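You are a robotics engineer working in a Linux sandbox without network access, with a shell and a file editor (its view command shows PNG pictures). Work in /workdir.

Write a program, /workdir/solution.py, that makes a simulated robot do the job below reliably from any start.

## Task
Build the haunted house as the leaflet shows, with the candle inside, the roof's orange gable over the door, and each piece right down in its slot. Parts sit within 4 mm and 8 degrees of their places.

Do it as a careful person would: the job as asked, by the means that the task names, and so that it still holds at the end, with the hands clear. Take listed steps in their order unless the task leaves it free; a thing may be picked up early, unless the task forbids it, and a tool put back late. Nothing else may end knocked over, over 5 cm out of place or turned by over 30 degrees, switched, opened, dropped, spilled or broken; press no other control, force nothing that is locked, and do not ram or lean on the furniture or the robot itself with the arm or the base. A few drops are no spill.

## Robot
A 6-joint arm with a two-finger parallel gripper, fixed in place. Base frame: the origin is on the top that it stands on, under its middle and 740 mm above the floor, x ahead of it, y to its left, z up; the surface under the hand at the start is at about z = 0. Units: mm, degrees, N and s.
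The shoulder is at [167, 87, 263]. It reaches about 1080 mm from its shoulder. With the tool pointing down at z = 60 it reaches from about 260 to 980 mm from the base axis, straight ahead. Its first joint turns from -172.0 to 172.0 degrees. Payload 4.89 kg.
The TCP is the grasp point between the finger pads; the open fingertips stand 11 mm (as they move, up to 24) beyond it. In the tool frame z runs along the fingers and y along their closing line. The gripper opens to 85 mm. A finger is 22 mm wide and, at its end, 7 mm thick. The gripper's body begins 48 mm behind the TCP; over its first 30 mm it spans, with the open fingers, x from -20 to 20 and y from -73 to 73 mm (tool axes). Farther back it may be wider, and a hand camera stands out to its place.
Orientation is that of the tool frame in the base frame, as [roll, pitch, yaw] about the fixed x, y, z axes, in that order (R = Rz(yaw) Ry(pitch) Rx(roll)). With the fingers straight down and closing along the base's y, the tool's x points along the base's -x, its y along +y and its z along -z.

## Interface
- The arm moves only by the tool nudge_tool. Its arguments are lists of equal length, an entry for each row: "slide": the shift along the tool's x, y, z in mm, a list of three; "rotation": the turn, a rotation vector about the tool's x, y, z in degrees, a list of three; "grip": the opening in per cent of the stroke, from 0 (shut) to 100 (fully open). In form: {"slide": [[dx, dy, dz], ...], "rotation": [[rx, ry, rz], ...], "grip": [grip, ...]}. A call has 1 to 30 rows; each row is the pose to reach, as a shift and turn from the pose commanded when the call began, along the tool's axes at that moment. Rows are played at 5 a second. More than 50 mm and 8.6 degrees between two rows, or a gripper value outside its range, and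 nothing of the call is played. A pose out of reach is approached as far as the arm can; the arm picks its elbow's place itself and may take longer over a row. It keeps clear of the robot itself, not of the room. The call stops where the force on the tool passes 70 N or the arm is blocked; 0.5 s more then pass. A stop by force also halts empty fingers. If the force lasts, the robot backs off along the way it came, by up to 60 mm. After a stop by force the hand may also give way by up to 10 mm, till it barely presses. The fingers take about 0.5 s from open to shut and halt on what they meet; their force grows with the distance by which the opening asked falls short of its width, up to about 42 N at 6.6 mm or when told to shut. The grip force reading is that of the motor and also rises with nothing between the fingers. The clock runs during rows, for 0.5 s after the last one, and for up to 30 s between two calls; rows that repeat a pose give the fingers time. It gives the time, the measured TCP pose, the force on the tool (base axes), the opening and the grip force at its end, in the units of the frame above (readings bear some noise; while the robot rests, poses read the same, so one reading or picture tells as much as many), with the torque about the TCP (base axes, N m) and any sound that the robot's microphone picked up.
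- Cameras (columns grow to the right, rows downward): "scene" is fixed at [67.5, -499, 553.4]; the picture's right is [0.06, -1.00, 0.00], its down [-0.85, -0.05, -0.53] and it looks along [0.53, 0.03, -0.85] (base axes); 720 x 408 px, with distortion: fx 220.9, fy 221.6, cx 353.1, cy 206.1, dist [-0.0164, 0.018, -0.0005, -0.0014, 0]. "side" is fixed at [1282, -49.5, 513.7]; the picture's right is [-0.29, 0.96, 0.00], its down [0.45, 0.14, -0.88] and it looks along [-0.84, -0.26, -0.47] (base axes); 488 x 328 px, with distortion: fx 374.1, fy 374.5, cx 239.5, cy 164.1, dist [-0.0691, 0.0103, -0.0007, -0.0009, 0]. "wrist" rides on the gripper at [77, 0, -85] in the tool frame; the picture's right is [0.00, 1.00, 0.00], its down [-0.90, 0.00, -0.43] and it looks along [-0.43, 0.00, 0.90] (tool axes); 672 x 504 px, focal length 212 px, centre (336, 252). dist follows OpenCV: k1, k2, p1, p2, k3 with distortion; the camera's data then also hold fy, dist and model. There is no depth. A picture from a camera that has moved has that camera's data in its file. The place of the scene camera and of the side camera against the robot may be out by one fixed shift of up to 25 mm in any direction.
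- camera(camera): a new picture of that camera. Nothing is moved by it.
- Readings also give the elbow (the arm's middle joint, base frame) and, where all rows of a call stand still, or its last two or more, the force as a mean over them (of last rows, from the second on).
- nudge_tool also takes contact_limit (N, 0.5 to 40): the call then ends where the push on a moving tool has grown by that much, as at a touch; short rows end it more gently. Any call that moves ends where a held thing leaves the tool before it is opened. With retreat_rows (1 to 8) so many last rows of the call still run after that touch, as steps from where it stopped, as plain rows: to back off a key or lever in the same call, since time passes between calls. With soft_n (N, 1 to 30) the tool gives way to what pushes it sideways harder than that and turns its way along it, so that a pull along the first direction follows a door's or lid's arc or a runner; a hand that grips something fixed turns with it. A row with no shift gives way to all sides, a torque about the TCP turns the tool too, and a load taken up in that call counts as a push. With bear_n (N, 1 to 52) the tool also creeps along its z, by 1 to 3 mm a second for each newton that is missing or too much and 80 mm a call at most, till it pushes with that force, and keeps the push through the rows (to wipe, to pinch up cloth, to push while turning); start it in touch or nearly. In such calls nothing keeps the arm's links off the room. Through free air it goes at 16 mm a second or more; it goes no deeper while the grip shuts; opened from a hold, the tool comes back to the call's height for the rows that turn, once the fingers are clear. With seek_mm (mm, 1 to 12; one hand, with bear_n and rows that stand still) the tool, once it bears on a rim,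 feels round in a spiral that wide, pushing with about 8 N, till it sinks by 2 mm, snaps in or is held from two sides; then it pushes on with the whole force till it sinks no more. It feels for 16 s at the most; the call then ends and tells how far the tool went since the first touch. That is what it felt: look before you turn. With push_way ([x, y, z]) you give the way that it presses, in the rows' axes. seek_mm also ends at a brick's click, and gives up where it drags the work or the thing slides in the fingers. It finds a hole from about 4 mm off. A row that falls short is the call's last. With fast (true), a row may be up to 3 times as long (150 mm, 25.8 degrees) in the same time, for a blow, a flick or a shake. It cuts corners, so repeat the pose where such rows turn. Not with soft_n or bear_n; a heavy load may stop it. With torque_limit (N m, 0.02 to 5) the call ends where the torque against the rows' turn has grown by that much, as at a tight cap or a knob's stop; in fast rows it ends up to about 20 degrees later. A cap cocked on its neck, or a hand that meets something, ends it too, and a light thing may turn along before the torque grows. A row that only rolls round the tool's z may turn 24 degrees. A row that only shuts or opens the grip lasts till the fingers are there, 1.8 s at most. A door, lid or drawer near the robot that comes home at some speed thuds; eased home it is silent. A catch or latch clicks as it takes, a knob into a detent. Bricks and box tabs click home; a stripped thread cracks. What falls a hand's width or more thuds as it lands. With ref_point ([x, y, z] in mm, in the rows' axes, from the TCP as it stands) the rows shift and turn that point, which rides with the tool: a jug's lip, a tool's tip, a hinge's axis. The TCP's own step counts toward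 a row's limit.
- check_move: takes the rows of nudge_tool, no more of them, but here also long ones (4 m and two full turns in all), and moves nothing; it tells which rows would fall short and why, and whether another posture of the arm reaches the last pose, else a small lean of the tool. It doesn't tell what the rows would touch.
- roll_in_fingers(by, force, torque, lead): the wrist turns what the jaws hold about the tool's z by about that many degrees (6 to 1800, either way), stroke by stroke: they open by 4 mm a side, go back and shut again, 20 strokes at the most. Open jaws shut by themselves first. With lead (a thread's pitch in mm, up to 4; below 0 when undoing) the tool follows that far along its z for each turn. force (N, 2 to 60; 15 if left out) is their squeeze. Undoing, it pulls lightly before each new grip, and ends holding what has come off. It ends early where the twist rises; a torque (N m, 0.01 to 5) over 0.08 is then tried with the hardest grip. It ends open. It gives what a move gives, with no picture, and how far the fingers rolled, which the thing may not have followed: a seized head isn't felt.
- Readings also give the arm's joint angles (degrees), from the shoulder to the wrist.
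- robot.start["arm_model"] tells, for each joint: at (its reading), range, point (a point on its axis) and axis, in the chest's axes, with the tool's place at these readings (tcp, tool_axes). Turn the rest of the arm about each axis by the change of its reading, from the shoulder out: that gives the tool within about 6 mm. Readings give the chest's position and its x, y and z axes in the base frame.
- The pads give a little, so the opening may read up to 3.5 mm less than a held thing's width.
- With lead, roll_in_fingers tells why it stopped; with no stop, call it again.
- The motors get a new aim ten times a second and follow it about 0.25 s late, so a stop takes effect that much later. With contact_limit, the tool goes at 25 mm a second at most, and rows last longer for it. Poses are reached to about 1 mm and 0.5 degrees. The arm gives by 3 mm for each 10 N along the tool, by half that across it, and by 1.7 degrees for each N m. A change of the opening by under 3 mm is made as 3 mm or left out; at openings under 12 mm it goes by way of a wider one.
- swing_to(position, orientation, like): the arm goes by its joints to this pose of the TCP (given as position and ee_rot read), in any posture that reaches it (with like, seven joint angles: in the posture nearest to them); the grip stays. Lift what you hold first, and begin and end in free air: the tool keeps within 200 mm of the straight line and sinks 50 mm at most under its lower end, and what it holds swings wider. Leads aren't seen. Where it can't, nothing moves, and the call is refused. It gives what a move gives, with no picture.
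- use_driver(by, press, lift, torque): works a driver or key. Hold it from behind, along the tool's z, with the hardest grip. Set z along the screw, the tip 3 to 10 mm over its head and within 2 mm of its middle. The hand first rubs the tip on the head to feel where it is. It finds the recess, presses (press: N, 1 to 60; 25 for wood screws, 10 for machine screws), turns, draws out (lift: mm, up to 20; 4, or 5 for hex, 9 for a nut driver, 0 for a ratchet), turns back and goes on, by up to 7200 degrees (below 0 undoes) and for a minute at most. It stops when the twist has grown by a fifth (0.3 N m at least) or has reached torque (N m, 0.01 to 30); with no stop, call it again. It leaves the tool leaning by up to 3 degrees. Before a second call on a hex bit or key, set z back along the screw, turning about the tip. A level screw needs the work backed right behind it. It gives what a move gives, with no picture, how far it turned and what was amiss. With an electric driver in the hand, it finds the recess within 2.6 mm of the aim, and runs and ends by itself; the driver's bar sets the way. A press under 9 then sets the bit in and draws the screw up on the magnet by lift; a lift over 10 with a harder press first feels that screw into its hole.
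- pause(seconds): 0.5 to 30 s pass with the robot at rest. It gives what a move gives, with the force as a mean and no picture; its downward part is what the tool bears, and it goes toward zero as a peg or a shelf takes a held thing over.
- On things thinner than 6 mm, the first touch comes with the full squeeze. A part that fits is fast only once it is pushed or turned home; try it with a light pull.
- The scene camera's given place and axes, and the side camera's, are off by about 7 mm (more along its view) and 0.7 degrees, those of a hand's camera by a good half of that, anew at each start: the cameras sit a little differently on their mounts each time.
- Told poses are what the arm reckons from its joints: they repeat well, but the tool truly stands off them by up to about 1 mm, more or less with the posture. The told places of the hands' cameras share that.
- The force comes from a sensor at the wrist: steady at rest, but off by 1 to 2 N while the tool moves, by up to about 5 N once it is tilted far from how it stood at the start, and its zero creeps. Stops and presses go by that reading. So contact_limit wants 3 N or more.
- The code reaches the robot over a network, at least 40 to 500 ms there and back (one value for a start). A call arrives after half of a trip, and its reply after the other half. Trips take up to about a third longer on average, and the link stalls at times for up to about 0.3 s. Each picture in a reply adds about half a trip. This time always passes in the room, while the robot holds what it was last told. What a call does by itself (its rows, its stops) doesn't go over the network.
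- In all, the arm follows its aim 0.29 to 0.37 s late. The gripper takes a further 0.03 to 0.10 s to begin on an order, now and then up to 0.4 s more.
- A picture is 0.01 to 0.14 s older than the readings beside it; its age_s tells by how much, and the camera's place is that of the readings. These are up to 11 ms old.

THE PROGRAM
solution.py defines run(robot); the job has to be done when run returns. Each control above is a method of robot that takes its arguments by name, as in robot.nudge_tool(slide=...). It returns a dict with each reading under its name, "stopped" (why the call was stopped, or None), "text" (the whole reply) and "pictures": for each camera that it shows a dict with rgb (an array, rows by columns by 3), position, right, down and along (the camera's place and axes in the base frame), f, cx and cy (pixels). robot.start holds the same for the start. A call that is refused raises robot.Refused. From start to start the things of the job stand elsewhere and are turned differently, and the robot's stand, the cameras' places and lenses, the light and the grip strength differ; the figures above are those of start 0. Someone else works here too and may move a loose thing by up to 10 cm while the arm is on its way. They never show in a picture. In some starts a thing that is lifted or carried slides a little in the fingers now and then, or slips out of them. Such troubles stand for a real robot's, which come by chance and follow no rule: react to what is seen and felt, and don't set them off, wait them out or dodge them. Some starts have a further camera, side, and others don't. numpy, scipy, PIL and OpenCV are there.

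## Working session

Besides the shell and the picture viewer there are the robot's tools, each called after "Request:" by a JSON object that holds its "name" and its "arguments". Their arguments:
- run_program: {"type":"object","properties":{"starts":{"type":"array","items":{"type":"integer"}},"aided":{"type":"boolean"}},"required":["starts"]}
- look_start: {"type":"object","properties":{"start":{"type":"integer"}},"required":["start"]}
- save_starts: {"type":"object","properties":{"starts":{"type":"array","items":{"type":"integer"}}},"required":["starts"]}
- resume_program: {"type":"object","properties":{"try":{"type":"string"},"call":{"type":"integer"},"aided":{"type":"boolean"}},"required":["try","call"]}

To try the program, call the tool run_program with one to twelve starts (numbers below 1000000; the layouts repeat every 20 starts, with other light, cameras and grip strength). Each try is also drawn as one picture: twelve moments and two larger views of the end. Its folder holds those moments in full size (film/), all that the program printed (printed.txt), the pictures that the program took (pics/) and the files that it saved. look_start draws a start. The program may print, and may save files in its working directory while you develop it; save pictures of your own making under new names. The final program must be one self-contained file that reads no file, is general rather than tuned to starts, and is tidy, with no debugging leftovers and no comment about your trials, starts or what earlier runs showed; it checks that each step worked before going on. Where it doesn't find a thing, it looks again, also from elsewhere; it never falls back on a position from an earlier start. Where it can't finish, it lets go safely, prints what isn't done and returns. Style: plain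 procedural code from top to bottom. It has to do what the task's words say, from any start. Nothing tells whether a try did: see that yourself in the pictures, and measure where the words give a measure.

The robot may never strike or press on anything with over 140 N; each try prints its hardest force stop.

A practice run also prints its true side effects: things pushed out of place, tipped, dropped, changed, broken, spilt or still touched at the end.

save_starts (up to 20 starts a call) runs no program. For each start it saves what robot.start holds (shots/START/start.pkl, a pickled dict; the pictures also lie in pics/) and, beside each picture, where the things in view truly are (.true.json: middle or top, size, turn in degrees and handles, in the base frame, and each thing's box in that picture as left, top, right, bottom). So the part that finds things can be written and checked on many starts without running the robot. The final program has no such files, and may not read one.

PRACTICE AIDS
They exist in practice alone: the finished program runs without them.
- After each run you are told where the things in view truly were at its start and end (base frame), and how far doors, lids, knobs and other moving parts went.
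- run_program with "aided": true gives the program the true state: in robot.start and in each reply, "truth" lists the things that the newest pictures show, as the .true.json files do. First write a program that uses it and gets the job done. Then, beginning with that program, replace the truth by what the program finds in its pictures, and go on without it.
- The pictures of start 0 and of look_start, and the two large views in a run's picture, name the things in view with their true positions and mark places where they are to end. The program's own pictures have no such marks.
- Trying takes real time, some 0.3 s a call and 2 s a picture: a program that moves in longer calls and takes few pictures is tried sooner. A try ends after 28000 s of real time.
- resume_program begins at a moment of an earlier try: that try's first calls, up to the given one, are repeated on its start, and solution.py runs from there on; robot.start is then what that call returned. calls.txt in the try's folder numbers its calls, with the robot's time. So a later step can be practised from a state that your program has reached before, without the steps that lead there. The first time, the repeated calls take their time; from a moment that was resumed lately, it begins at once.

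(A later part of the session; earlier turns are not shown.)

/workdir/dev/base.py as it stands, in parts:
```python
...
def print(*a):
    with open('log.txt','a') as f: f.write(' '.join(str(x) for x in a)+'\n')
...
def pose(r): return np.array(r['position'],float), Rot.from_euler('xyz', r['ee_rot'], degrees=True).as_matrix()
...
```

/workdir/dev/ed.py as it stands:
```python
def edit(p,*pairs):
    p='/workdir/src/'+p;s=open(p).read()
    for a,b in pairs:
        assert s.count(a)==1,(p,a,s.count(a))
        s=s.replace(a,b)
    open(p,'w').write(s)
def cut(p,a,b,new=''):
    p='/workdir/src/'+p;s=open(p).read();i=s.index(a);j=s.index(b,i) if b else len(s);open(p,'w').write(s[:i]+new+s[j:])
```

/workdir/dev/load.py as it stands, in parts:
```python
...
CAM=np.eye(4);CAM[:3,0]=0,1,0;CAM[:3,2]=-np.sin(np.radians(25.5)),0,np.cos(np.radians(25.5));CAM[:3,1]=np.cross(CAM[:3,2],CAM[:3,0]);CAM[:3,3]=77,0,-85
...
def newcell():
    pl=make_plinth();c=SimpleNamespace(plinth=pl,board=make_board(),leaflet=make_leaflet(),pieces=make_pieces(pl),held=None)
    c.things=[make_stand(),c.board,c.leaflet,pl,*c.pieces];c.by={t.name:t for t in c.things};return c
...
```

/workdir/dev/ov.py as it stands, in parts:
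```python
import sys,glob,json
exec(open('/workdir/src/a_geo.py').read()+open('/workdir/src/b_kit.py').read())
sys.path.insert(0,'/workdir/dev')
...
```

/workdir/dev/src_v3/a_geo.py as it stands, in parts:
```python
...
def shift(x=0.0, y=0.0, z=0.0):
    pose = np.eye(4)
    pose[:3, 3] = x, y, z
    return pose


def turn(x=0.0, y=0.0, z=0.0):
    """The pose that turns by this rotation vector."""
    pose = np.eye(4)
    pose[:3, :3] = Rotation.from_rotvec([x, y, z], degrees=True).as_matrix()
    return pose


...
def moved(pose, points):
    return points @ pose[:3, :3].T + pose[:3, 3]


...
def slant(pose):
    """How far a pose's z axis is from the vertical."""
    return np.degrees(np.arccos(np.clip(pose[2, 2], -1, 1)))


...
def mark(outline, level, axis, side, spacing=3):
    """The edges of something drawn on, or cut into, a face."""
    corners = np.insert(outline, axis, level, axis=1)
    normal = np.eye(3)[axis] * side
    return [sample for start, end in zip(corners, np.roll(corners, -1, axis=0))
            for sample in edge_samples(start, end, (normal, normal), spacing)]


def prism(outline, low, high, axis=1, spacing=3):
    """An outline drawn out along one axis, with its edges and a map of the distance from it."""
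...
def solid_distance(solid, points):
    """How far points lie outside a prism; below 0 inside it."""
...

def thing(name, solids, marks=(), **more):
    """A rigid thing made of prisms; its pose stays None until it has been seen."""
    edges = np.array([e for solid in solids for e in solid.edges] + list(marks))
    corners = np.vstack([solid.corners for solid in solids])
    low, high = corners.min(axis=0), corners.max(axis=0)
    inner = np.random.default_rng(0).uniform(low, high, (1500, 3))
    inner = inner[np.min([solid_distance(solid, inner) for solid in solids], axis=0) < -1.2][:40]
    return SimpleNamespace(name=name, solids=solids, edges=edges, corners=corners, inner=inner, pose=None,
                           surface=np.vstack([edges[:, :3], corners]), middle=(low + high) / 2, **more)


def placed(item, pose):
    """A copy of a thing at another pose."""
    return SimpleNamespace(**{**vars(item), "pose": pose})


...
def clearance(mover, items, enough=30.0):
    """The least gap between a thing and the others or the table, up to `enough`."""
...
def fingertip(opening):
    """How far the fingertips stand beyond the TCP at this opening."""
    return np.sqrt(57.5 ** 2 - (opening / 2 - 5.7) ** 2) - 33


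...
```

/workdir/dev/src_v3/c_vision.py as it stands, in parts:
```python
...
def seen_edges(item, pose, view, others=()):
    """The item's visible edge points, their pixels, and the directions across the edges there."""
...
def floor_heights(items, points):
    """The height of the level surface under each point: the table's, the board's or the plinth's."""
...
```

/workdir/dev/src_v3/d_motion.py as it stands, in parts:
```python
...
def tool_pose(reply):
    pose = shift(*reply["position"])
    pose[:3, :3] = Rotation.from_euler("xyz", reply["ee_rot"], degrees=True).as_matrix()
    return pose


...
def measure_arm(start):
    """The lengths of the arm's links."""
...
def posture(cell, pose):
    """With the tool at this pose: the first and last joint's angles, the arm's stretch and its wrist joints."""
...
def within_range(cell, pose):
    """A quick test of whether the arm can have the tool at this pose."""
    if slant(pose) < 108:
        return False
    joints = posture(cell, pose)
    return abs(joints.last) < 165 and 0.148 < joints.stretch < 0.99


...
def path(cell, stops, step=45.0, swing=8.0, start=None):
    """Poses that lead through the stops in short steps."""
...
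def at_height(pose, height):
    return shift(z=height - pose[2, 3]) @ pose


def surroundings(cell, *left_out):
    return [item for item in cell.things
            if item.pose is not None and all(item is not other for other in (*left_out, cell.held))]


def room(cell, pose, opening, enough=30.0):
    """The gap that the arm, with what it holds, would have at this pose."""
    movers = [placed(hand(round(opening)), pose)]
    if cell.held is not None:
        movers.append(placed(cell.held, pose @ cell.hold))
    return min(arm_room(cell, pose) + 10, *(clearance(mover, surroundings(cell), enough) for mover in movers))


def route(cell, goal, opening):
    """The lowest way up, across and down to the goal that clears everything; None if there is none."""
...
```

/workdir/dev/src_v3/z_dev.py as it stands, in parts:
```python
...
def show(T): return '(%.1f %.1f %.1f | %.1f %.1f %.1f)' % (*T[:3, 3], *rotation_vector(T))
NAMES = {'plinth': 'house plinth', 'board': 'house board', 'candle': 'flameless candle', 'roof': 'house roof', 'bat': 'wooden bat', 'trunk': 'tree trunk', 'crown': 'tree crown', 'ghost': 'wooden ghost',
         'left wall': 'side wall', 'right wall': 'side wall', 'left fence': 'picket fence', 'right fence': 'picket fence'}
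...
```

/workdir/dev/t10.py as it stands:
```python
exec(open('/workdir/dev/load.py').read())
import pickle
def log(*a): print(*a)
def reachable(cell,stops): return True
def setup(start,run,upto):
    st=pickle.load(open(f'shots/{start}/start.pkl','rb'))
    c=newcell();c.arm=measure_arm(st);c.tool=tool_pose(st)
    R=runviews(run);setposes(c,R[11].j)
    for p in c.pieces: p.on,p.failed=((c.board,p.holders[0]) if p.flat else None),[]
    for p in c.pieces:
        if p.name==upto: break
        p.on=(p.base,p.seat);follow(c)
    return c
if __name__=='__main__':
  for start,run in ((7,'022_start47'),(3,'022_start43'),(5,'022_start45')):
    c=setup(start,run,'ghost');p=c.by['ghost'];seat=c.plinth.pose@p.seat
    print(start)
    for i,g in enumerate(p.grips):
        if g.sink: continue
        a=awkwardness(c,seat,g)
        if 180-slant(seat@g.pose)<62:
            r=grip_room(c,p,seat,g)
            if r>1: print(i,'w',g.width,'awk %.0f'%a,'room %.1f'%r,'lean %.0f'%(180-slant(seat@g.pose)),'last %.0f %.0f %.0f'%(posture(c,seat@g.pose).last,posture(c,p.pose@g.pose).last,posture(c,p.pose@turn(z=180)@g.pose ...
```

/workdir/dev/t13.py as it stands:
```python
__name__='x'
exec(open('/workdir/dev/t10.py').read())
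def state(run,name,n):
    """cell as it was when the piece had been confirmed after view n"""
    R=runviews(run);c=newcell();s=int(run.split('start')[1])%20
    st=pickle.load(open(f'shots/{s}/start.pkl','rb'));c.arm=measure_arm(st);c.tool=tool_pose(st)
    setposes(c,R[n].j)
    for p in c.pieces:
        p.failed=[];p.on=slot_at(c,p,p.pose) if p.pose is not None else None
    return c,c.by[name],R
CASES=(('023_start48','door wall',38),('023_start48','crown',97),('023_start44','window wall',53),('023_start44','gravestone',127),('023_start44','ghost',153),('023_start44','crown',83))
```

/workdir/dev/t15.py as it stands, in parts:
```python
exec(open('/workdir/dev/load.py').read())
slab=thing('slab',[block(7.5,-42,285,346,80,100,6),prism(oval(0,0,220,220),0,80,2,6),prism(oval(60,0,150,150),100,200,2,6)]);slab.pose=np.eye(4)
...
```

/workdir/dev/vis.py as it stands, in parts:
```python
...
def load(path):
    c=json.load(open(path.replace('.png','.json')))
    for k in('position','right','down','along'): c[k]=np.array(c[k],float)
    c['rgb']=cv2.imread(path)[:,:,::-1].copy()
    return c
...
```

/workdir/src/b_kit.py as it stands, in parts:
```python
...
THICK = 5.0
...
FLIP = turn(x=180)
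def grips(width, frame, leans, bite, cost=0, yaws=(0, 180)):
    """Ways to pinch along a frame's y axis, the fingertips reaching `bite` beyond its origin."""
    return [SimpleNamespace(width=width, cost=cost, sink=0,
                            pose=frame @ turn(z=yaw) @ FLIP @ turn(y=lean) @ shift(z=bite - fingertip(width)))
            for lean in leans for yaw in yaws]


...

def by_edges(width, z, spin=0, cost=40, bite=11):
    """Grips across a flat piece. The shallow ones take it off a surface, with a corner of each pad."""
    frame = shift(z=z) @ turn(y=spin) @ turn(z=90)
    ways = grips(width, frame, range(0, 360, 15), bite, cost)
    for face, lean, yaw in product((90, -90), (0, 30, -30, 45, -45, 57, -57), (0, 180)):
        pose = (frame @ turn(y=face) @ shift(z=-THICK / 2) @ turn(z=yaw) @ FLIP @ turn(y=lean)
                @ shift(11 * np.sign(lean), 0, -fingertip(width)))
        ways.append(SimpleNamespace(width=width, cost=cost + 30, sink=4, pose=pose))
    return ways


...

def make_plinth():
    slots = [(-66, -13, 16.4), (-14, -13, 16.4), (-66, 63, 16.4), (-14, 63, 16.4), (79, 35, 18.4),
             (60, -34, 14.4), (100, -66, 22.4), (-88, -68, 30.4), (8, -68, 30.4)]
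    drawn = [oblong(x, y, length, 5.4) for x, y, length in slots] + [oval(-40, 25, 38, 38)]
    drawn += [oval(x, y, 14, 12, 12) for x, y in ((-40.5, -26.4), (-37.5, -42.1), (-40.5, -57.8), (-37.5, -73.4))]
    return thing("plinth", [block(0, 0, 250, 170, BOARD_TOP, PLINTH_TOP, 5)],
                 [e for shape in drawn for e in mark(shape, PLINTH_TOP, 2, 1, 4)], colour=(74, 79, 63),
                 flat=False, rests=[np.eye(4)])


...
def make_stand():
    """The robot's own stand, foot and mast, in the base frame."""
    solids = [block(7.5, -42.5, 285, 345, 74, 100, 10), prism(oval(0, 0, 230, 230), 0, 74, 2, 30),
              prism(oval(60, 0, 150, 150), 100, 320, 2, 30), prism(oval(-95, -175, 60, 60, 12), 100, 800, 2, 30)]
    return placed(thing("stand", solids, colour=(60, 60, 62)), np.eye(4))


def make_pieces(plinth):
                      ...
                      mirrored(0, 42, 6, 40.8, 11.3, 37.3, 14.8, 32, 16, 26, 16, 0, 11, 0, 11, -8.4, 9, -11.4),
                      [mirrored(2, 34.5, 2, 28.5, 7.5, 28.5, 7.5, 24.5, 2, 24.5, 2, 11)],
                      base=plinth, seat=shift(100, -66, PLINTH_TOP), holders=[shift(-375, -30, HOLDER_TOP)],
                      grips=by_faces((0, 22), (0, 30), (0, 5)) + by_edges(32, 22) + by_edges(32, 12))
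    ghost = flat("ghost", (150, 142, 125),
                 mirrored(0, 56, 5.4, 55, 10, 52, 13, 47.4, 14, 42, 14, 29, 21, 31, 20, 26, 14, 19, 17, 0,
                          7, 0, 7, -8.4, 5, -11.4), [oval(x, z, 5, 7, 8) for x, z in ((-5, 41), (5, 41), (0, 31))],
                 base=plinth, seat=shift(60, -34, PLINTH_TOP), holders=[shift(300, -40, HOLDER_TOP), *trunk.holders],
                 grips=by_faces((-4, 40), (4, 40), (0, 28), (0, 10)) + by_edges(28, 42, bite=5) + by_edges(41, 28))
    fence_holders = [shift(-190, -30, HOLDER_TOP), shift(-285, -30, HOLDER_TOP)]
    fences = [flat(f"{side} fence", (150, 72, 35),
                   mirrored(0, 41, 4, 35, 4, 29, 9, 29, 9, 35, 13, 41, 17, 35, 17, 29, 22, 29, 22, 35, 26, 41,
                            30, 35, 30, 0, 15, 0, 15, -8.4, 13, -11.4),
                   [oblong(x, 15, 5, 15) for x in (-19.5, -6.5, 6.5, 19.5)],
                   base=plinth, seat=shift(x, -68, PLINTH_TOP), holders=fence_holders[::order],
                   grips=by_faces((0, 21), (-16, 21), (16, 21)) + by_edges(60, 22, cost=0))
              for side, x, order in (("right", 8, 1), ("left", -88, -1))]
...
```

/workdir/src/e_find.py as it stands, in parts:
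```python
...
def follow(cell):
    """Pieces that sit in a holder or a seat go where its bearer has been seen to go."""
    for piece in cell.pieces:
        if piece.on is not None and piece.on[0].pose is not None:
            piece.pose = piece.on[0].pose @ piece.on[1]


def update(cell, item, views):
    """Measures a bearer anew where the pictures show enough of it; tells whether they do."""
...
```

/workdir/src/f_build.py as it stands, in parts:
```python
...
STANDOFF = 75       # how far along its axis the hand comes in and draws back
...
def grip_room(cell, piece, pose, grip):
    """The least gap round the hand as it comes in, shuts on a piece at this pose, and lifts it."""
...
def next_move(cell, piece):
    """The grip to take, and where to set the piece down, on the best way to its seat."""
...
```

```bash
cd /workdir && cat > dev/sim.py <<'E'
__name__='x'
exec(open('/workdir/dev/load.py').read())
import pickle
def log(*a): pass
def reachable(cell,stops): return all(within_range(cell,s) for s in stops)
LAY={0:(490,-254,180),3:(440,-304,180),5:(490,-304,180),2:(491,61,-135),12:(455,25,-135)}
def scene(start,upto):
    st=pickle.load(open(f'/workdir/shots/{start}/start.pkl','rb'));c=newcell();c.arm=measure_arm(st);c.tool=tool_pose(st);c.width=c.opening=85;c.camera=CAM
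    T={}
    for f in glob.glob(f'/workdir/shots/{start}/pics/*.true.json'):
        J=json.load(open(f));T.update({t['name']:t for t in (J if isinstance(J,list) else J['things'])})
    t=T['house plinth'];c.plinth.pose=c.board.pose=c.leaflet.pose=shift(*t['centre'][:2])@turn(z=t['yaw'])
    c.rest=c.plinth.pose@shift(0,-30,300)@turn(z=-90)@FLIP
    for p in c.pieces: p.on,p.failed,p.lost_at=((c.board,p.holders[0]) if p.flat else None),[],None
    for n,k in (('candle','flameless candle'),('roof','house roof'),('chimney','chimney')):
        t=T[k];p=c.by[n];r=p.rests[2] if t['tilt']>45 else p.rests[0]
        p.pose=shift(*t['centre'][:2],floor_heights(c.things[1:4],np.array([t['centre']]))[0])@turn(z=t['yaw'])@r
    for p in c.pieces:
        if p.name==upto: break
        p.on=(p.base,p.seat)
    follow(c);return c
def ears(P):
    P=[tuple(p) for p in P];out=[];cr=lambda a,b,c:(b[0]-a[0])*(c[1]-a[1])-(b[1]-a[1])*(c[0]-a[0])
    if all(cr(P[i-2],P[i-1],P[i])>=-1e-9 for i in range(len(P))): return [np.array(P)]
    while len(P)>3:
        c=[]
        for i in range(len(P)):
            a,b,d=P[i-2],P[i-1],P[i]
            if cr(a,b,d)>=-1e-9 and not any(cr(a,b,q)>=-1e-9 and cr(b,d,q)>=-1e-9 and cr(d,a,q)>=-1e-9 for q in P if q not in(a,b,d)): c.append((norm(np.subtract(a,d)),i))
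        i=min(c)[1]
        if cr(P[i-2],P[i-1],P[i])>1e-6: out.append(np.array([P[i-2],P[i-1],P[i]]))
        P.pop(i-1)
    return out+([np.array(P)] if abs(cr(*P))>1e-6 else [])
def body(item,k,free,assets):
    g=''
    for s in item.solids:
        n=len(s.corners)//2
        for T in ears(np.delete(s.corners[:n],s.axis,1)):
            V=np.vstack([np.insert(T,s.axis,l,1) for l in (s.low[s.axis],s.high[s.axis])])/1000
            assets.append(f'<mesh name="m{len(assets)}" vertex="{" ".join(map(str,V.ravel()))}"/>');g+=f'<geom type="mesh" mesh="m{len(assets)-1}"/>'
    q=Rotation.from_matrix(item.pose[:3,:3]).as_quat()[[3,0,1,2]]
    return f'<body pos="{" ".join(map(str,item.pose[:3,3]/1000))}" quat="{" ".join(map(str,q))}">{"<freejoint/>" if free else ""}{g}</body>'
def fall(c,p,pose,v=(0,0,0),w=(0,0,0),extra=()):
    import mujoco
    A=[];B=body(placed(p,pose),0,True,A)+''.join(body(t,0,False,A) for t in [*surroundings(c,p),*extra])
    m=mujoco.MjModel.from_xml_string(f'<mujoco><option timestep="0.0005" cone="elliptic"/><default><geom density="600" friction="0.5 0.005 0.0005" condim="6" solref="0.003 0.7"/></default><asset>{"".join(A)}</asset><worldbody><geom type="plane" size="3 3 1"/>{B}</worldbody></mujoco>')
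    d=mujoco.MjData(m);d.qvel[:3]=np.array(v)/1000;d.qvel[3:6]=w
    for i in range(8):
        mujoco.mj_step(m,d,800)
        if abs(d.qvel).max()<0.02: break
    T=shift(*d.qpos[:3]*1000);T[:3,:3]=Rotation.from_quat(d.qpos[[4,5,6,3]]).as_matrix();return T
def draw(c,extra=(),eye=(150,-330,330),at=(0,0,30),size=(520,390),f=480,mark=None,K=None):
    K=c.board.pose if K is None else K;e,a=moved(K,np.array(eye,float)),moved(K,np.array(at,float));z=(a-e)/norm(a-e);x=np.cross(z,[0,0,1]);x/=norm(x)
    P=np.eye(4);P[:3]=np.column_stack([x,np.cross(z,x),z,e]);v=SimpleNamespace(pose=P,focal=f,centre=np.array(size)/2,size=np.array(size))
    im=np.full((size[1],size[0],3),255,'uint8');items=[t for t in surroundings(c) if t.name!='leaflet']+list(extra)
    for t in items:
        pts,uv,n=seen_edges(t,t.pose,v,[o for o in items if o is not t]);d=n[:,::-1]*[1,-1]*2
        col=(255,0,0) if t is mark else (0,0,255) if t.name=='hand' else (90,90,90)
        for u,dd in zip(uv,d): cv2.line(im,tuple(((u-dd)*16).astype(int)),tuple(((u+dd)*16).astype(int)),col,1,cv2.LINE_AA,4)
    return im
E
cat > dev/mkdrops.py <<'E'
exec(open('/workdir/dev/sim.py').read())
rng=np.random.default_rng(int(sys.argv[1]));out=[]
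for start in eval(sys.argv[2]):
  for name in [p.name for p in newcell().pieces]:
    c=scene(start,name);p=c.by[name];t=time.time()
    try: g,place=next_move(c,p)
    except Setback as e: print(start,name,e);continue
    g=p.grips[g];c.tool=shift(z=16)@p.pose@g.pose;c.held=p;c.hold=inv(g.pose);c.width=g.width
    rise=next(z for z in range(25,400,5) if clearance(placed(p,shift(z=z)@place.pose),surroundings(c),12)>=12)+15
    stops=route(c,shift(z=rise)@place.pose@g.pose,g.width)
    if stops is None: print(start,name,'no route');continue
    P=[c.tool]+path(c,stops);c.held=None
    for k in range(4):
        i=rng.integers(1,len(P));u=rng.random();v=(P[i][:3,3]-P[i-1][:3,3])*5;T=shift(*-v/5*u)@P[i]@c.hold
        out.append((start,name,fall(c,p,T,v,rng.normal(size=3)*0.5)))
    print(start,name,place.on[0].name if place.on else 'table',round(time.time()-t,1),[(moved(inv(c.board.pose)@T,p.middle).round().astype(int).tolist(),round(slant(T))) for _,_,T in out[-4:]],flush=True)
pickle.dump(out,open(f'/workdir/dev/drops{sys.argv[1]}.pkl','wb'))
E
export OMP_NUM_THREADS=1 OPENBLAS_NUM_THREADS=1; (timeout 550 python dev/mkdrops.py 1 "(0,3,12)" > /tmp/o1 2>&1 &) ; timeout 550 python dev/mkdrops.py 2 "(7,5,2)" > /tmp/o2 2>&1; sleep 20; cut -c1-150 /tmp/o1 | head -30; grep -v "\[(" /tmp/o1 /tmp/o2; grep -c . /tmp/o1 /tmp/o2; grep " board \| table " /tmp/o1 /tmp/o2 | cut -c1-50
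```

```text
0 candle plinth 0.8 [([-42, -66, 48], 0), ([-44, -46, 48], 0), ([-43, -158, 27], 11), ([-28, -194, 18], 90)]
0 door wall plinth 0.8 [([-40, -13, 97], 0), ([-134, 157, 17], 92), ([-41, -13, 97], 0), ([-216, 66, 71], 42)]
0 window wall plinth 0.8 [([-83, 73, 97], 0), ([-125, 86, 26], 84), ([-299, 78, 56], 131), ([-172, 92, 79], 0)]
0 right wall plinth 0.8 [([-161, 15, 39], 67), ([-220, 96, 21], 90), ([-206, 78, 58], 90), ([48, -19, 58], 33)]
0 left wall plinth 0.8 [([-89, 111, 20], 105), ([-269, 14, 30], 55), ([-139, 57, 23], 77), ([-150, 17, 44], 70)]
0 roof plinth 1.1 [([-40, 31, 132], 0), ([235, 107, 52], 0), ([96, 47, 61], 7), ([76, 51, 108], 45)]
0 bat roof 1.0 [([184, -40, 32], 61), ([207, -5, 9], 90), ([150, -8, 18], 87), ([76, -1, 26], 90)]
0 chimney roof 0.8 [([-267, -98, 23], 62), ([-214, -90, 17], 86), ([-213, 16, 17], 86), ([-155, 8, 17], 86)]
0 trunk plinth 1.4 [([233, 56, 8], 90), ([75, -12, 26], 90), ([71, -16, 27], 90), ([293, 120, 36], 67)]
0 crown plinth 0.9 [([70, 92, 24], 105), ([171, 111, 8], 90), ([79, 35, 103], 70), ([125, -9, 26], 90)]
0 gravestone plinth 1.1 [([102, -34, 26], 90), ([-237, -64, 8], 90), ([-347, -68, 8], 90), ([234, -74, 22], 90)]
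0 ghost board 3.7 [([311, 36, 8], 90), ([301, -81, 15], 101), ([330, 44, 9], 90), ([402, 165, 13], 105)]
0 right fence plinth 1.8 [([-9, -67, 53], 34), ([-150, -8, 22], 92), ([9, -45, 41], 57), ([-161, -52, 17], 90)]
0 left fence plinth 1.4 [([-302, 8, 14], 103), ([-90, -44, 41], 54), ([-241, -25, 36], 90), ([-318, 18, 14], 80)]
3 candle plinth 0.7 [([-38, 36, 48], 0), ([-40, 32, 48], 0), ([-51, -122, 30], 0), ([-47, -105, 30], 0)]
3 door wall plinth 0.9 [([-142, 152, 16], 96), ([-185, 60, 76], 39), ([-54, 64, 42], 118), ([-215, 135, 91], 0)]
3 window wall plinth 0.9 [([-26, 24, 90], 28), ([-339, 77, 67], 50), ([-187, 55, 86], 55), ([-288, 70, 68], 47)]
3 right wall plinth 0.8 [([-95, 36, 63], 0), ([-212, 16, 21], 90), ([-215, 50, 57], 0), ([-246, 94, 21], 90)]
3 left wall plinth 0.9 [([-355, 17, 21], 90), ([-360, 50, 57], 0), ([-253, 67, 19], 90), ([-134, 39, 23], 69)]
3 roof plinth 0.9 [([163, 75, 61], 7), ([106, 51, 61], 7), ([232, 102, 52], 0), ([232, 105, 52], 0)]
3 bat roof 0.8 [([205, -75, 8], 90), ([172, -28, 25], 45), ([-42, 14, 178], 90), ([225, -43, 32], 61)]
3 chimney roof 0.9 [([-295, -150, 14], 73), ([-40, 62, 199], 0), ([-297, -181, 23], 0), ([-233, -73, 17], 86)]
3 trunk plinth 1.1 [([142, 110, 8], 90), ([250, 55, 8], 90), ([281, 145, 8], 90), ([201, 31, 8], 90)]
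3 crown plinth 1.1 [([210, -14, 18], 82), ([187, 88, 8], 90), ([176, -3, 8], 90), ([366, -17, 15], 96)]
3 gravestone plinth 1.0 [([-376, -30, 45], 0), ([-77, -60, 40], 90), ([-152, -64, 8], 90), ([4, -79, 27], 90)]
3 ghost plinth 2.9 [([228, -82, 8], 90), ([41, -81, 27], 90), ([53, 4, 26], 90), ([228, -74, 8], 90)]
3 right fence plinth 1.8 [([-156, -62, 15], 90), ([-132, -27, 23], 59), ([-149, -86, 19], 91), ([27, -45, 48], 51)]
3 left fence plinth 1.3 [([-89, -68, 50], 0), ([-186, -56, 35], 27), ([-285, 4, 15], 104), ([-89, -101, 19], 115)]
12 candle plinth 0.7 [([-54, -3, 48], 0), ([-60, -12, 48], 0), ([-40, 26, 48], 0), ([-40, 25, 48], 0)]
12 door wall plinth 1.0 [([-223, 64, 73], 45), ([-141, 20, 59], 90), ([-221, 16, 48], 117), ([-321, 66, 54], 129)]
/tmp/o1:42
/tmp/o2:42
/tmp/o1:0 ghost board 3.7 [([311, 36, 8], 90), ([3
/tmp/o1:12 ghost board 3.5 [([376, 129, 52], 0), (
/tmp/o2:7 ghost board 3.5 [([431, 141, 27], 132), 
/tmp/o2:2 chimney table 1.7 [([-461, -102, 11], 86
/tmp/o2:2 ghost board 4.0 [([334, 45, 8], 90), ([3
```

```bash
cd /workdir && cat > dev/t16.py <<'E'
exec(open('/workdir/dev/sim.py').read())
def log(*a): print(*a)
for start in (0,3,5,2,12):
    c=scene(start,'ghost');p=c.by['ghost'];print('start',start)
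    for i,g in enumerate(p.grips):
        if g.sink or 180-slant(g.pose)>31: continue
        seats=[c.plinth.pose@p.seat@t for t in p.alike]
        r=[grip_room(c,p,s,g) for s in seats]
        if max(r)>1.2: print(i,'w',g.width,g.pose[:3,3].round(),'lean %.0f'%(180-slant(g.pose)),'seat',np.round(r,1),[round(posture(c,s@g.pose).last) for s in seats],'holder %.1f'%grip_room(c,p,p.pose,g),round(posture(c,p.pose@g.pose).last),round(posture(c,p.pose@g.pose).stretch,3))
    next_move(c,p)
E
python dev/t16.py 2>&1 | cut -c1-220 | head -70
```

```text
start 0
0 w 5.0 [-4.  0. 50.] lean 0 seat [ 3.5 -5.5] [-48, 131] holder -11.7 -90 0.151
73 w 5.0 [ 4. -0. 50.] lean 0 seat [-5.5  3.5] [131, -48] holder -14.0 88 0.146
  plan ghost tested 169 [(22, 4, 4, 'holder', 'w5', 'lean 20 20', 'room 8.0 8.0'), (4, 0, 0, 'seat', 'w5', 'lean 0 0', 'room 8.0 3.5')]
start 3
0 w 5.0 [-4.  0. 50.] lean 0 seat [ 3.5 -5.5] [-58, 121] holder 2.9 -101 0.184
73 w 5.0 [ 4. -0. 50.] lean 0 seat [-5.5  3.5] [121, -58] holder 1.7 77 0.18
  plan ghost tested 96 [(22, 0, 0, 'seat', 'w5', 'lean 0 0', 'room 2.9 3.5')]
start 5
0 w 5.0 [-4.  0. 50.] lean 0 seat [ 3.5 -5.5] [-53, 126] holder 8.0 -90 0.209
73 w 5.0 [ 4. -0. 50.] lean 0 seat [-5.5  3.5] [126, -53] holder 8.0 88 0.204
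  plan ghost tested 46 [(22, 0, 0, 'seat', 'w5', 'lean 0 0', 'room 8.0 3.5')]
start 2
0 w 5.0 [-4.  0. 50.] lean 0 seat [ 3.5 -5.5] [-59, 120] holder -26.5 -113 0.118
73 w 5.0 [ 4. -0. 50.] lean 0 seat [-5.5  3.5] [120, -59] holder -27.4 65 0.116
  plan ghost tested 179 [(22, 219, 4, 'holder', 'w28', 'lean 15 15', 'room 8.0 8.0'), (4, 0, 0, 'seat', 'w5', 'lean 0 0', 'room 8.0 3.5')]
start 12
0 w 5.0 [-4.  0. 50.] lean 0 seat [ 3.5 -5.5] [-67, 111] holder -30.1 -127 0.11
73 w 5.0 [ 4. -0. 50.] lean 0 seat [-5.5  3.5] [111, -67] holder -30.0 51 0.11
  plan ghost tested 175 [(22, 219, 4, 'holder', 'w28', 'lean 15 15', 'room 8.0 8.0'), (4, 0, 0, 'seat', 'w5', 'lean 0 0', 'room 8.0 3.5')]
```

```bash
cd /workdir && grep -h -A6 "plan ghost" runs/022_start4[37]/log.txt | cut -c1-200 | head -40; grep -h -A3 "  plan " runs/023*/log.txt | grep -v "hover\|^--\|  hold\|slide" | cut -c1-190 | grep -A1 "'w[0-9][0-9]" | head -50
```

```text
  plan ghost tested 54 [(22, 277, 1, 'seat', 'w28', 'lean 33 33', 'room 8.0 6.2')]
   stopped F=[3.1, -1.2, 0.8] w=0.0 g=21 STOP stopped in row 1: the held thing left the tool; the commanded pose is now the measured one
  shut F=[3.1, -1.2, 0.8] w=0.0 g=21 STOP off (-0.6 -0.1 0.3 | -0.0 -0.2 -0.1)
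SETBACK the fingers did not get the ghost
  confirm ghost fit 0.76 paint 0.80 (0.1 -0.2 0.3 | -0.1 0.0 -0.6) err [-0.2  0.2  0.6] yaw -0.7 tilt 0/0
  plan ghost tested 96 [(22, 273, 1, 'seat', 'w28', 'lean 45 45', 'room 6.8 5.5')]
  shut F=[4.1, -1.9, 1.3] w=0.0 g=30 off (-0.1 0.2 -0.4 | 0.2 -0.3 0.1)
SETBACK the fingers did not get the ghost
  confirm ghost fit 0.74 paint 0.79 (-0.2 0.3 -0.1 | 0.1 0.0 -0.8) err [-0.1 -0.2  0.2] yaw -0.9 tilt 0/0
SETBACK no grip reaches the ghost
  plan candle tested 2 [(20, 2, 3, 'seat', 'w36', 'lean 1 0', 'room 8.0 5.5')]
  shut F=[-0.2, -0.4, 1.5] w=35.7 g=32 off (0.6 -0.0 -1.0 | 0.0 -0.1 -0.1)
  plan candle tested 7 [(20, 19, 0, 'seat', 'w36', 'lean 0 0', 'room 6.4 5.5')]
  shut F=[-0.4, -0.3, 0.3] w=35.3 g=32 off (-0.0 0.2 -0.1 | 0.1 -0.0 -0.3)
--
  plan crown tested 80 [(20, 270, 1, 'seat', 'w20', 'lean 43 45', 'room 1.8 1.8')]
SETBACK there is no clear way for the arm
--
  plan crown tested 49 [(20, 273, 0, 'seat', 'w20', 'lean 43 45', 'room 2.2 7.5')]
SETBACK there is no clear way for the arm
--
  plan crown tested 60 [(20, 273, 0, 'seat', 'w20', 'lean 43 45', 'room 1.8 7.5')]
SETBACK there is no clear way for the arm
--
  plan crown tested 87 [(20, 270, 1, 'seat', 'w20', 'lean 43 45', 'room 1.8 1.8')]
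SETBACK there is no clear way for the arm
--
  plan crown tested 87 [(20, 270, 1, 'seat', 'w20', 'lean 43 45', 'room 1.8 1.8')]
SETBACK there is no clear way for the arm
--
  plan crown tested 87 [(20, 270, 1, 'seat', 'w20', 'lean 43 45', 'room 1.8 1.8')]
SETBACK there is no clear way for the arm
--
  plan crown tested 71 [(20, 273, 0, 'seat', 'w20', 'lean 43 45', 'room 1.8 7.5')]
SETBACK there is no clear way for the arm
--
  plan ghost tested 127 [(22, 217, 4, 'holder', 'w28', 'lean 0 0', 'room 8.0 8.0'), (4, 73, 0, 'seat', 'w5', 'lean 0 0', 'room 8.0 7.7')]
  shut F=[-0.9, -0.5, 2.6] w=31.9 g=32 off (-0.1 0.4 -0.8 | 0.1 -0.3 0.0)
--
  plan ghost tested 147 [(22, 219, 4, 'holder', 'w28', 'lean 15 15', 'room 8.0 8.0'), (4, 73, 0, 'seat', 'w5', 'lean 0 0', 'room 8.0 7.7')]
  shut F=[-0.5, -0.1, 2.8] w=32.3 g=32 off (0.1 -0.2 -0.7 | 0.2 -0.0 -0.3)
--
  plan ghost tested 146 [(22, 295, 4, 'holder', 'w41', 'lean 15 15', 'room 8.0 8.0'), (4, 73, 0, 'seat', 'w5', 'lean 0 0', 'room 8.0 7.7')]
  shut F=[-1.2, -0.2, -0.3] w=42.0 g=31 off (-0.4 -0.2 -0.5 | -0.1 0.1 0.2)
--
  plan right fence tested 4 [(20, 169, 0, 'seat', 'w60', 'lean 0 0', 'room 8.0 6.3')]
  shut F=[-0.7, 0.5, -0.3] w=60.1 g=32 off (-0.5 -0.2 -0.5 | -0.1 0.1 -0.2)
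--
  plan right fence tested 18 [(20, 215, 0, 'seat', 'w60', 'lean 15 15', 'room 8.0 8.0')]
  shut F=[0.1, 1.0, 0.7] w=60.1 g=32 off (0.1 0.1 -0.5 | 0.0 0.3 0.1)
--
  plan left fence tested 4 [(22, 169, 0, 'seat', 'w60', 'lean 0 0', 'room 8.0 6.3')]
  shut F=[-0.4, 0.3, 0.0] w=60.1 g=32 off (0.2 -0.5 0.0 | -0.2 -0.0 0.1)
--
  plan left fence tested 6 [(22, 168, 0, 'seat', 'w60', 'lean 0 0', 'room 8.0 8.0')]
  shut F=[-0.4, 0.3, 2.2] w=60.1 g=32 off (-0.1 0.3 -0.7 | 0.2 -0.1 0.0)
--
  plan left fence tested 27 [(22, 170, 0, 'seat', 'w60', 'lean 15 15', 'room 8.0 8.0')]
  shut F=[-1.0, -0.3, 0.3] w=60.1 g=32 off (-0.0 -0.3 -0.3 | -0.1 -0.2 0.2)
--
```

```bash
cd /workdir && sed -i 's/prism(oval(60, 0, 150, 150), 100, 320, 2, 30)/prism(oval(60, 0, 150, 150), 100, 200, 2, 30)/' src/b_kit.py && grep -n "no clear way" -B3 runs/023*/log.txt | grep -v "SETBACK\|^--" | cut -c1-200 | tail -32; grep -c . runs/023_start44/calls.txt; grep -h -i "fall short\|refus" runs/023_start44/calls.txt runs/023_start44/printed.txt | head -3
```

```text
runs/023_start44/log.txt-111-  search crown 81 [ 320. -341.    0.] [0.73, 0.73, 0.73, 0.72]
runs/023_start44/log.txt-112-  confirm crown fit 0.71 paint 0.87 loose (0.3 -0.1 0.1 | 0.0 -0.0 0.3) err [-0.7  0.   0.3] yaw -179.5 tilt 84/84
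runs/023_start44/log.txt-113-  plan crown tested 80 [(20, 270, 1, 'seat', 'w20', 'lean 43 45', 'room 1.8 1.8')]
runs/023_start44/log.txt-118-CROWN
runs/023_start44/log.txt-119-  confirm crown fit 0.70 paint 0.85 loose (0.3 0.3 0.0 | -0.0 0.0 0.0) err [-0.6  0.1  0.7] yaw -179.4 tilt 84/84
runs/023_start44/log.txt-120-  plan crown tested 49 [(20, 273, 0, 'seat', 'w20', 'lean 43 45', 'room 2.2 7.5')]
runs/023_start44/log.txt-125-CROWN
runs/023_start44/log.txt-126-  confirm crown fit 0.71 paint 0.83 loose (-0.4 -0.5 0.1 | 0.1 -0.0 -0.3) err [-0.7 -0.2  0.1] yaw -179.5 tilt 84/84
runs/023_start44/log.txt-127-  plan crown tested 60 [(20, 273, 0, 'seat', 'w20', 'lean 43 45', 'room 1.8 7.5')]
runs/023_start44/log.txt-132-CROWN
runs/023_start44/log.txt-133-  confirm crown fit 0.72 paint 0.85 loose (-0.1 0.1 0.0 | -0.0 0.0 0.2) err [-0.9 -0.2  0.1] yaw -179.4 tilt 84/84
runs/023_start44/log.txt-134-  plan crown tested 87 [(20, 270, 1, 'seat', 'w20', 'lean 43 45', 'room 1.8 1.8')]
runs/023_start44/log.txt-139-CROWN
runs/023_start44/log.txt-140-  confirm crown fit 0.71 paint 0.85 loose (0.1 -0.1 -0.1 | 0.1 -0.1 -0.2) err [-0.8 -0.1 -0. ] yaw -179.6 tilt 84/84
runs/023_start44/log.txt-141-  plan crown tested 87 [(20, 270, 1, 'seat', 'w20', 'lean 43 45', 'room 1.8 1.8')]
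runs/023_start44/log.txt-146-CROWN
runs/023_start44/log.txt-147-  confirm crown fit 0.71 paint 0.85 loose (0.0 0.3 0.1 | -0.2 0.2 0.2) err [-0.8 -0.1  0.4] yaw -179.4 tilt 84/84
runs/023_start44/log.txt-148-  plan crown tested 87 [(20, 270, 1, 'seat', 'w20', 'lean 43 45', 'room 1.8 1.8')]
runs/023_start44/log.txt-153-CROWN
runs/023_start44/log.txt-154-  confirm crown fit 0.72 paint 0.85 loose (0.1 -0.3 -0.0 | -0.0 -0.0 -0.1) err [-0.7 -0.   0.2] yaw -179.4 tilt 84/84
runs/023_start44/log.txt-155-  plan crown tested 71 [(20, 273, 0, 'seat', 'w20', 'lean 43 45', 'room 1.8 7.5')]
runs/023_start44/log.txt-260-  shut F=[-0.4, 0.3, 2.2] w=60.1 g=32 off (-0.1 0.3 -0.7 | 0.2 -0.1 0.0)
runs/023_start44/log.txt-261-  hold 0.77 (0.6 -0.6 0.2 | -0.2 -0.1 0.3)
runs/023_start44/log.txt-262-  gripped ok d=[ 0.3  0.7 -0.4] tilt 0/0 w=60.1
runs/023_start48/log.txt-228-  confirm left fence fit 0.34 paint 0.00 loose (-53.8 -35.7 52.6 | 25.9 -147.5 6.5) err [ -98.2 -290.6   31.6] yaw -0.9 tilt 75/0
runs/023_start48/log.txt-229-  search left fence 180 [ 990. -297.    0.] [1.0, 0.99, 1.0, 0.49]
1338
```

```bash
cd /workdir && cat > dev/t16.py <<'E'
exec(open('/workdir/dev/t13.py').read())
for run,name,n in (('023_start44','crown',83),):
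    c,p,R=state(run,name,n);c.tool=np.array(R[n].j['tool']);c.width=85
    print(p.pose.round(2),c.tool.round(2))
    g,pl=next_move(c,p);g=p.grips[g];goal=p.pose@g.pose@shift(z=-STANDOFF)
    print(goal.round(2),vars(posture(c,goal)))
    for h in range(int(max(c.tool[2,3],goal[2,3])),400,30):
        stops=[at_height(c.tool,h),at_height(goal,h)];ac=path(c,stops[1:],35,15,stops[0])
        print(h,[round(room(c,q,85,22)) for q in stops[:1]+ac],[int(within_range(c,q)) for q in ac])
E
python dev/t16.py 2>&1 | cut -c1-220 | head -70
```

```text
[[ 7.9000e-01 -3.9000e-01  4.8000e-01  2.6946e+02]
 [ 4.8000e-01 -1.0000e-01 -8.7000e-01 -3.2504e+02]
 [ 3.8000e-01  9.2000e-01  1.1000e-01  1.4500e+01]
 [ 0.0000e+00  0.0000e+00  0.0000e+00  1.0000e+00]] [[ 0.000e+00  1.000e+00 -0.000e+00  4.404e+02]
 [ 9.900e-01 -0.000e+00 -1.200e-01 -2.522e+02]
 [-1.200e-01  0.000e+00 -9.900e-01  2.936e+02]
 [ 0.000e+00  0.000e+00  0.000e+00  1.000e+00]]
  plan crown tested 50 [(20, 273, 0, 'seat', 'w20', 'lean 43 45', 'room 1.8 7.5')]
[[ 6.1000e-01 -7.9000e-01 -7.0000e-02  2.9525e+02]
 [-5.5000e-01 -4.8000e-01  6.8000e-01 -4.3205e+02]
 [-5.7000e-01 -3.8000e-01 -7.3000e-01  9.6250e+01]
 [ 0.0000e+00  0.0000e+00  0.0000e+00  1.0000e+00]] {'first': np.float64(-79.1278713577722), 'last': np.float64(149.95384761940778), 'across': array([0.98205058, 0.18861775, 0.        ]), 'joints': array([[ 311.27761089,
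       [ 297.56526579, -526.44625314,  340.56005385],
       [ 166.00743262, -551.71393581,  340.56005385]]), 'stretch': np.float64(0.6938444893566437)}
293 [22, 22, 22, 22, 22, 22, 22, 22, 22, 22, 22, 22, 22, 15] [1, 1, 1, 1, 1, 1, 1, 1, 1, 1, 1, 1, 1]
323 [22, 22, 22, 22, 22, 22, 22, 22, 22, 22, 22, 22, 22, 15] [1, 1, 1, 1, 1, 1, 1, 1, 1, 1, 1, 1, 1]
353 [22, 22, 22, 22, 22, 22, 22, 22, 22, 22, 22, 22, 22, 15] [1, 1, 1, 1, 1, 1, 1, 1, 1, 1, 1, 1, 1]
383 [22, 22, 22, 22, 22, 22, 22, 22, 22, 22, 22, 22, 22, 15] [1, 1, 1, 1, 1, 1, 1, 1, 1, 1, 1, 1, 1]
```

```bash
cd /workdir && python - <<'E'
exec(open('dev/ed.py').read())
cut('b_kit.py','def by_edges(','def make_plinth',
'''def by_edges(width, z, spin=0, cost=40):
    """Grips across a flat piece, from all round."""
    return grips(width, shift(z=z) @ turn(y=spin) @ turn(z=90), range(0, 360, 15), 11, cost)


def by_rim(sheet):
    """Grips on both faces all along a flat piece's rim, for when it has come to lie anyhow."""
    rim = [edge for edge in sheet.edges if edge[1] > 2][::6]
    return [grip for x, _, z, _, _, _, out, _, up, *_ in rim
            for grip in grips(THICK, shift(x, 0, z) @ turn(y=np.degrees(np.arctan2(out, up))) @ shift(z=-7),
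                              (0, 30, -30, 60, -60), 7, 160)]


def opposite_edges(sheet, pad):
    """Frames, with their widths, in which pads this wide meet a flat piece's rim squarely on both sides."""
    steps = np.arange(-90, 91)
    grid = np.stack(np.meshgrid(0, steps, steps, indexing="ij"), axis=-1)[0] @ np.roll(np.eye(3), 1, axis=0)[[0, 1, 2]]
    for spin in range(0, 180, 15):
        frame = shift(*(sheet.low + sheet.high) / 2) @ turn(y=spin)
        inside = solid_distance(sheet, moved(frame, np.array([[[x, 0, z] for z in steps] for x in steps]))) < 0
        for middle in range(pad // 2, len(steps) - pad // 2, 5):
            band = inside[:, middle - pad // 2:middle + pad // 2 + 1]
            filled = np.flatnonzero(band.any(axis=1))
            gaps = np.diff(filled, prepend=-99, append=999) > 15
            for left, right in product(filled[gaps[:-1]], filled[gaps[1:]]):
                if 8 < right - left < 78 and (band[left:left + 2].any(axis=0) & band[right - 1:right + 1].any(axis=0)).sum() > 4:
                    yield frame @ shift(steps[left] / 2 + steps[right] / 2, 0, steps[middle]) @ turn(z=90), right - left + 1


def off_a_surface(sheet):
    """Shallow grips across a flat piece, with the ends of the pads or, leaning, with a corner of each."""
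    return [SimpleNamespace(width=width, sink=4, cost=70 + width / 4,
                            pose=frame @ turn(y=face) @ shift(z=-THICK / 2) @ turn(z=yaw) @ FLIP @ turn(y=lean)
                            @ shift(11 * np.sign(lean), 0, -fingertip(width)))
            for pad, leans in ((22, (0,)), (10, (30, -30, 45, -45, 57, -57)))
            for frame, width in opposite_edges(sheet, pad) for face, lean, yaw in product((90, -90), leans, (0, 180))]


def flat(name, colour, outline, drawn, grips, **more):
    """A piece cut from plywood and painted alike on both faces."""
    sheet = prism(outline, -THICK / 2, THICK / 2, spacing=2.5)
    marks = [e for side in (-1, 1) for shape in drawn for e in mark(shape, side * THICK / 2, 1, side)]
    return thing(name, [sheet], marks, [prism(shape, -9, 9) for shape in drawn], colour=colour, flat=True,
                 alike=[np.eye(4), turn(z=180)], rests=[turn(x=90), turn(x=-90)],
                 grips=grips + by_rim(sheet) + off_a_surface(sheet), **more)


''')
edit('b_kit.py',('''    grid = np.stack(np.meshgrid(0, steps, steps, indexing="ij"), axis=-1)[0] @ np.roll(np.eye(3), 1, axis=0)[[0, 1, 2]]
''','''    grid = np.array([[[x, 0, z] for z in steps] for x in steps])
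'''),('moved(frame, np.array([[[x, 0, z] for z in steps] for x in steps]))','moved(frame, grid)'),
(' + by_edges(28, 42, bite=5) + by_edges(41, 28)',' + by_edges(41, 28)'))
edit('a_geo.py',('def thing(name, solids, marks=(), **more):','def thing(name, solids, marks=(), unpainted=(), **more):'),
('''    inner = inner[np.min([solid_distance(solid, inner) for solid in solids], axis=0) < -1.2][:40]
''','''    for patch in unpainted:
        inner = inner[solid_distance(patch, inner) > 1]
    inner = inner[np.min([solid_distance(solid, inner) for solid in solids], axis=0) < -1.2][:40]
'''))
E
cat > dev/t16.py <<'E'
exec(open('/workdir/dev/sim.py').read())
t=time.time();c=newcell();print(time.time()-t)
ims=[]
for n in ('door wall','window wall','right wall','bat','trunk','crown','gravestone','ghost','left fence'):
    p=c.by[n];s=p.solids[0];im=np.full((440,440,3),255,'uint8');k=2.7;m=(s.low+s.high)/2
    px=lambda P:np.column_stack([220+k*(P[:,0]-m[0]),220-k*(P[:,2]-m[2])]).round().astype(np.int32)
    cv2.polylines(im,[px(s.corners[:len(s.corners)//2])],True,(0,0,0),2)
    cnt=[]
    for pad,col in ((22,(255,0,0)),(10,(0,0,255))):
        L=list(opposite_edges(s,pad));cnt.append(len(L))
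        for f,w in L: cv2.polylines(im,[px(moved(f,np.array([[0,-w/2,0],[0,w/2,0]])))],False,col,1)
    print(n,len(p.grips),cnt,len(by_rim(s)),len(p.inner));ims.append(im)
sheet(ims,3)
E
python dev/t16.py
```

```text
1.4104127883911133
door wall 1474 [24, 24] 490 40
window wall 870 [8, 4] 430 40
right wall 1104 [23, 17] 340 40
bat 900 [17, 17] 160 40
trunk 1150 [18, 21] 310 40
crown 1712 [32, 38] 360 40
gravestone 1016 [31, 22] 100 40
ghost 1140 [34, 25] 140 40
left fence 802 [15, 14] 190 40
```

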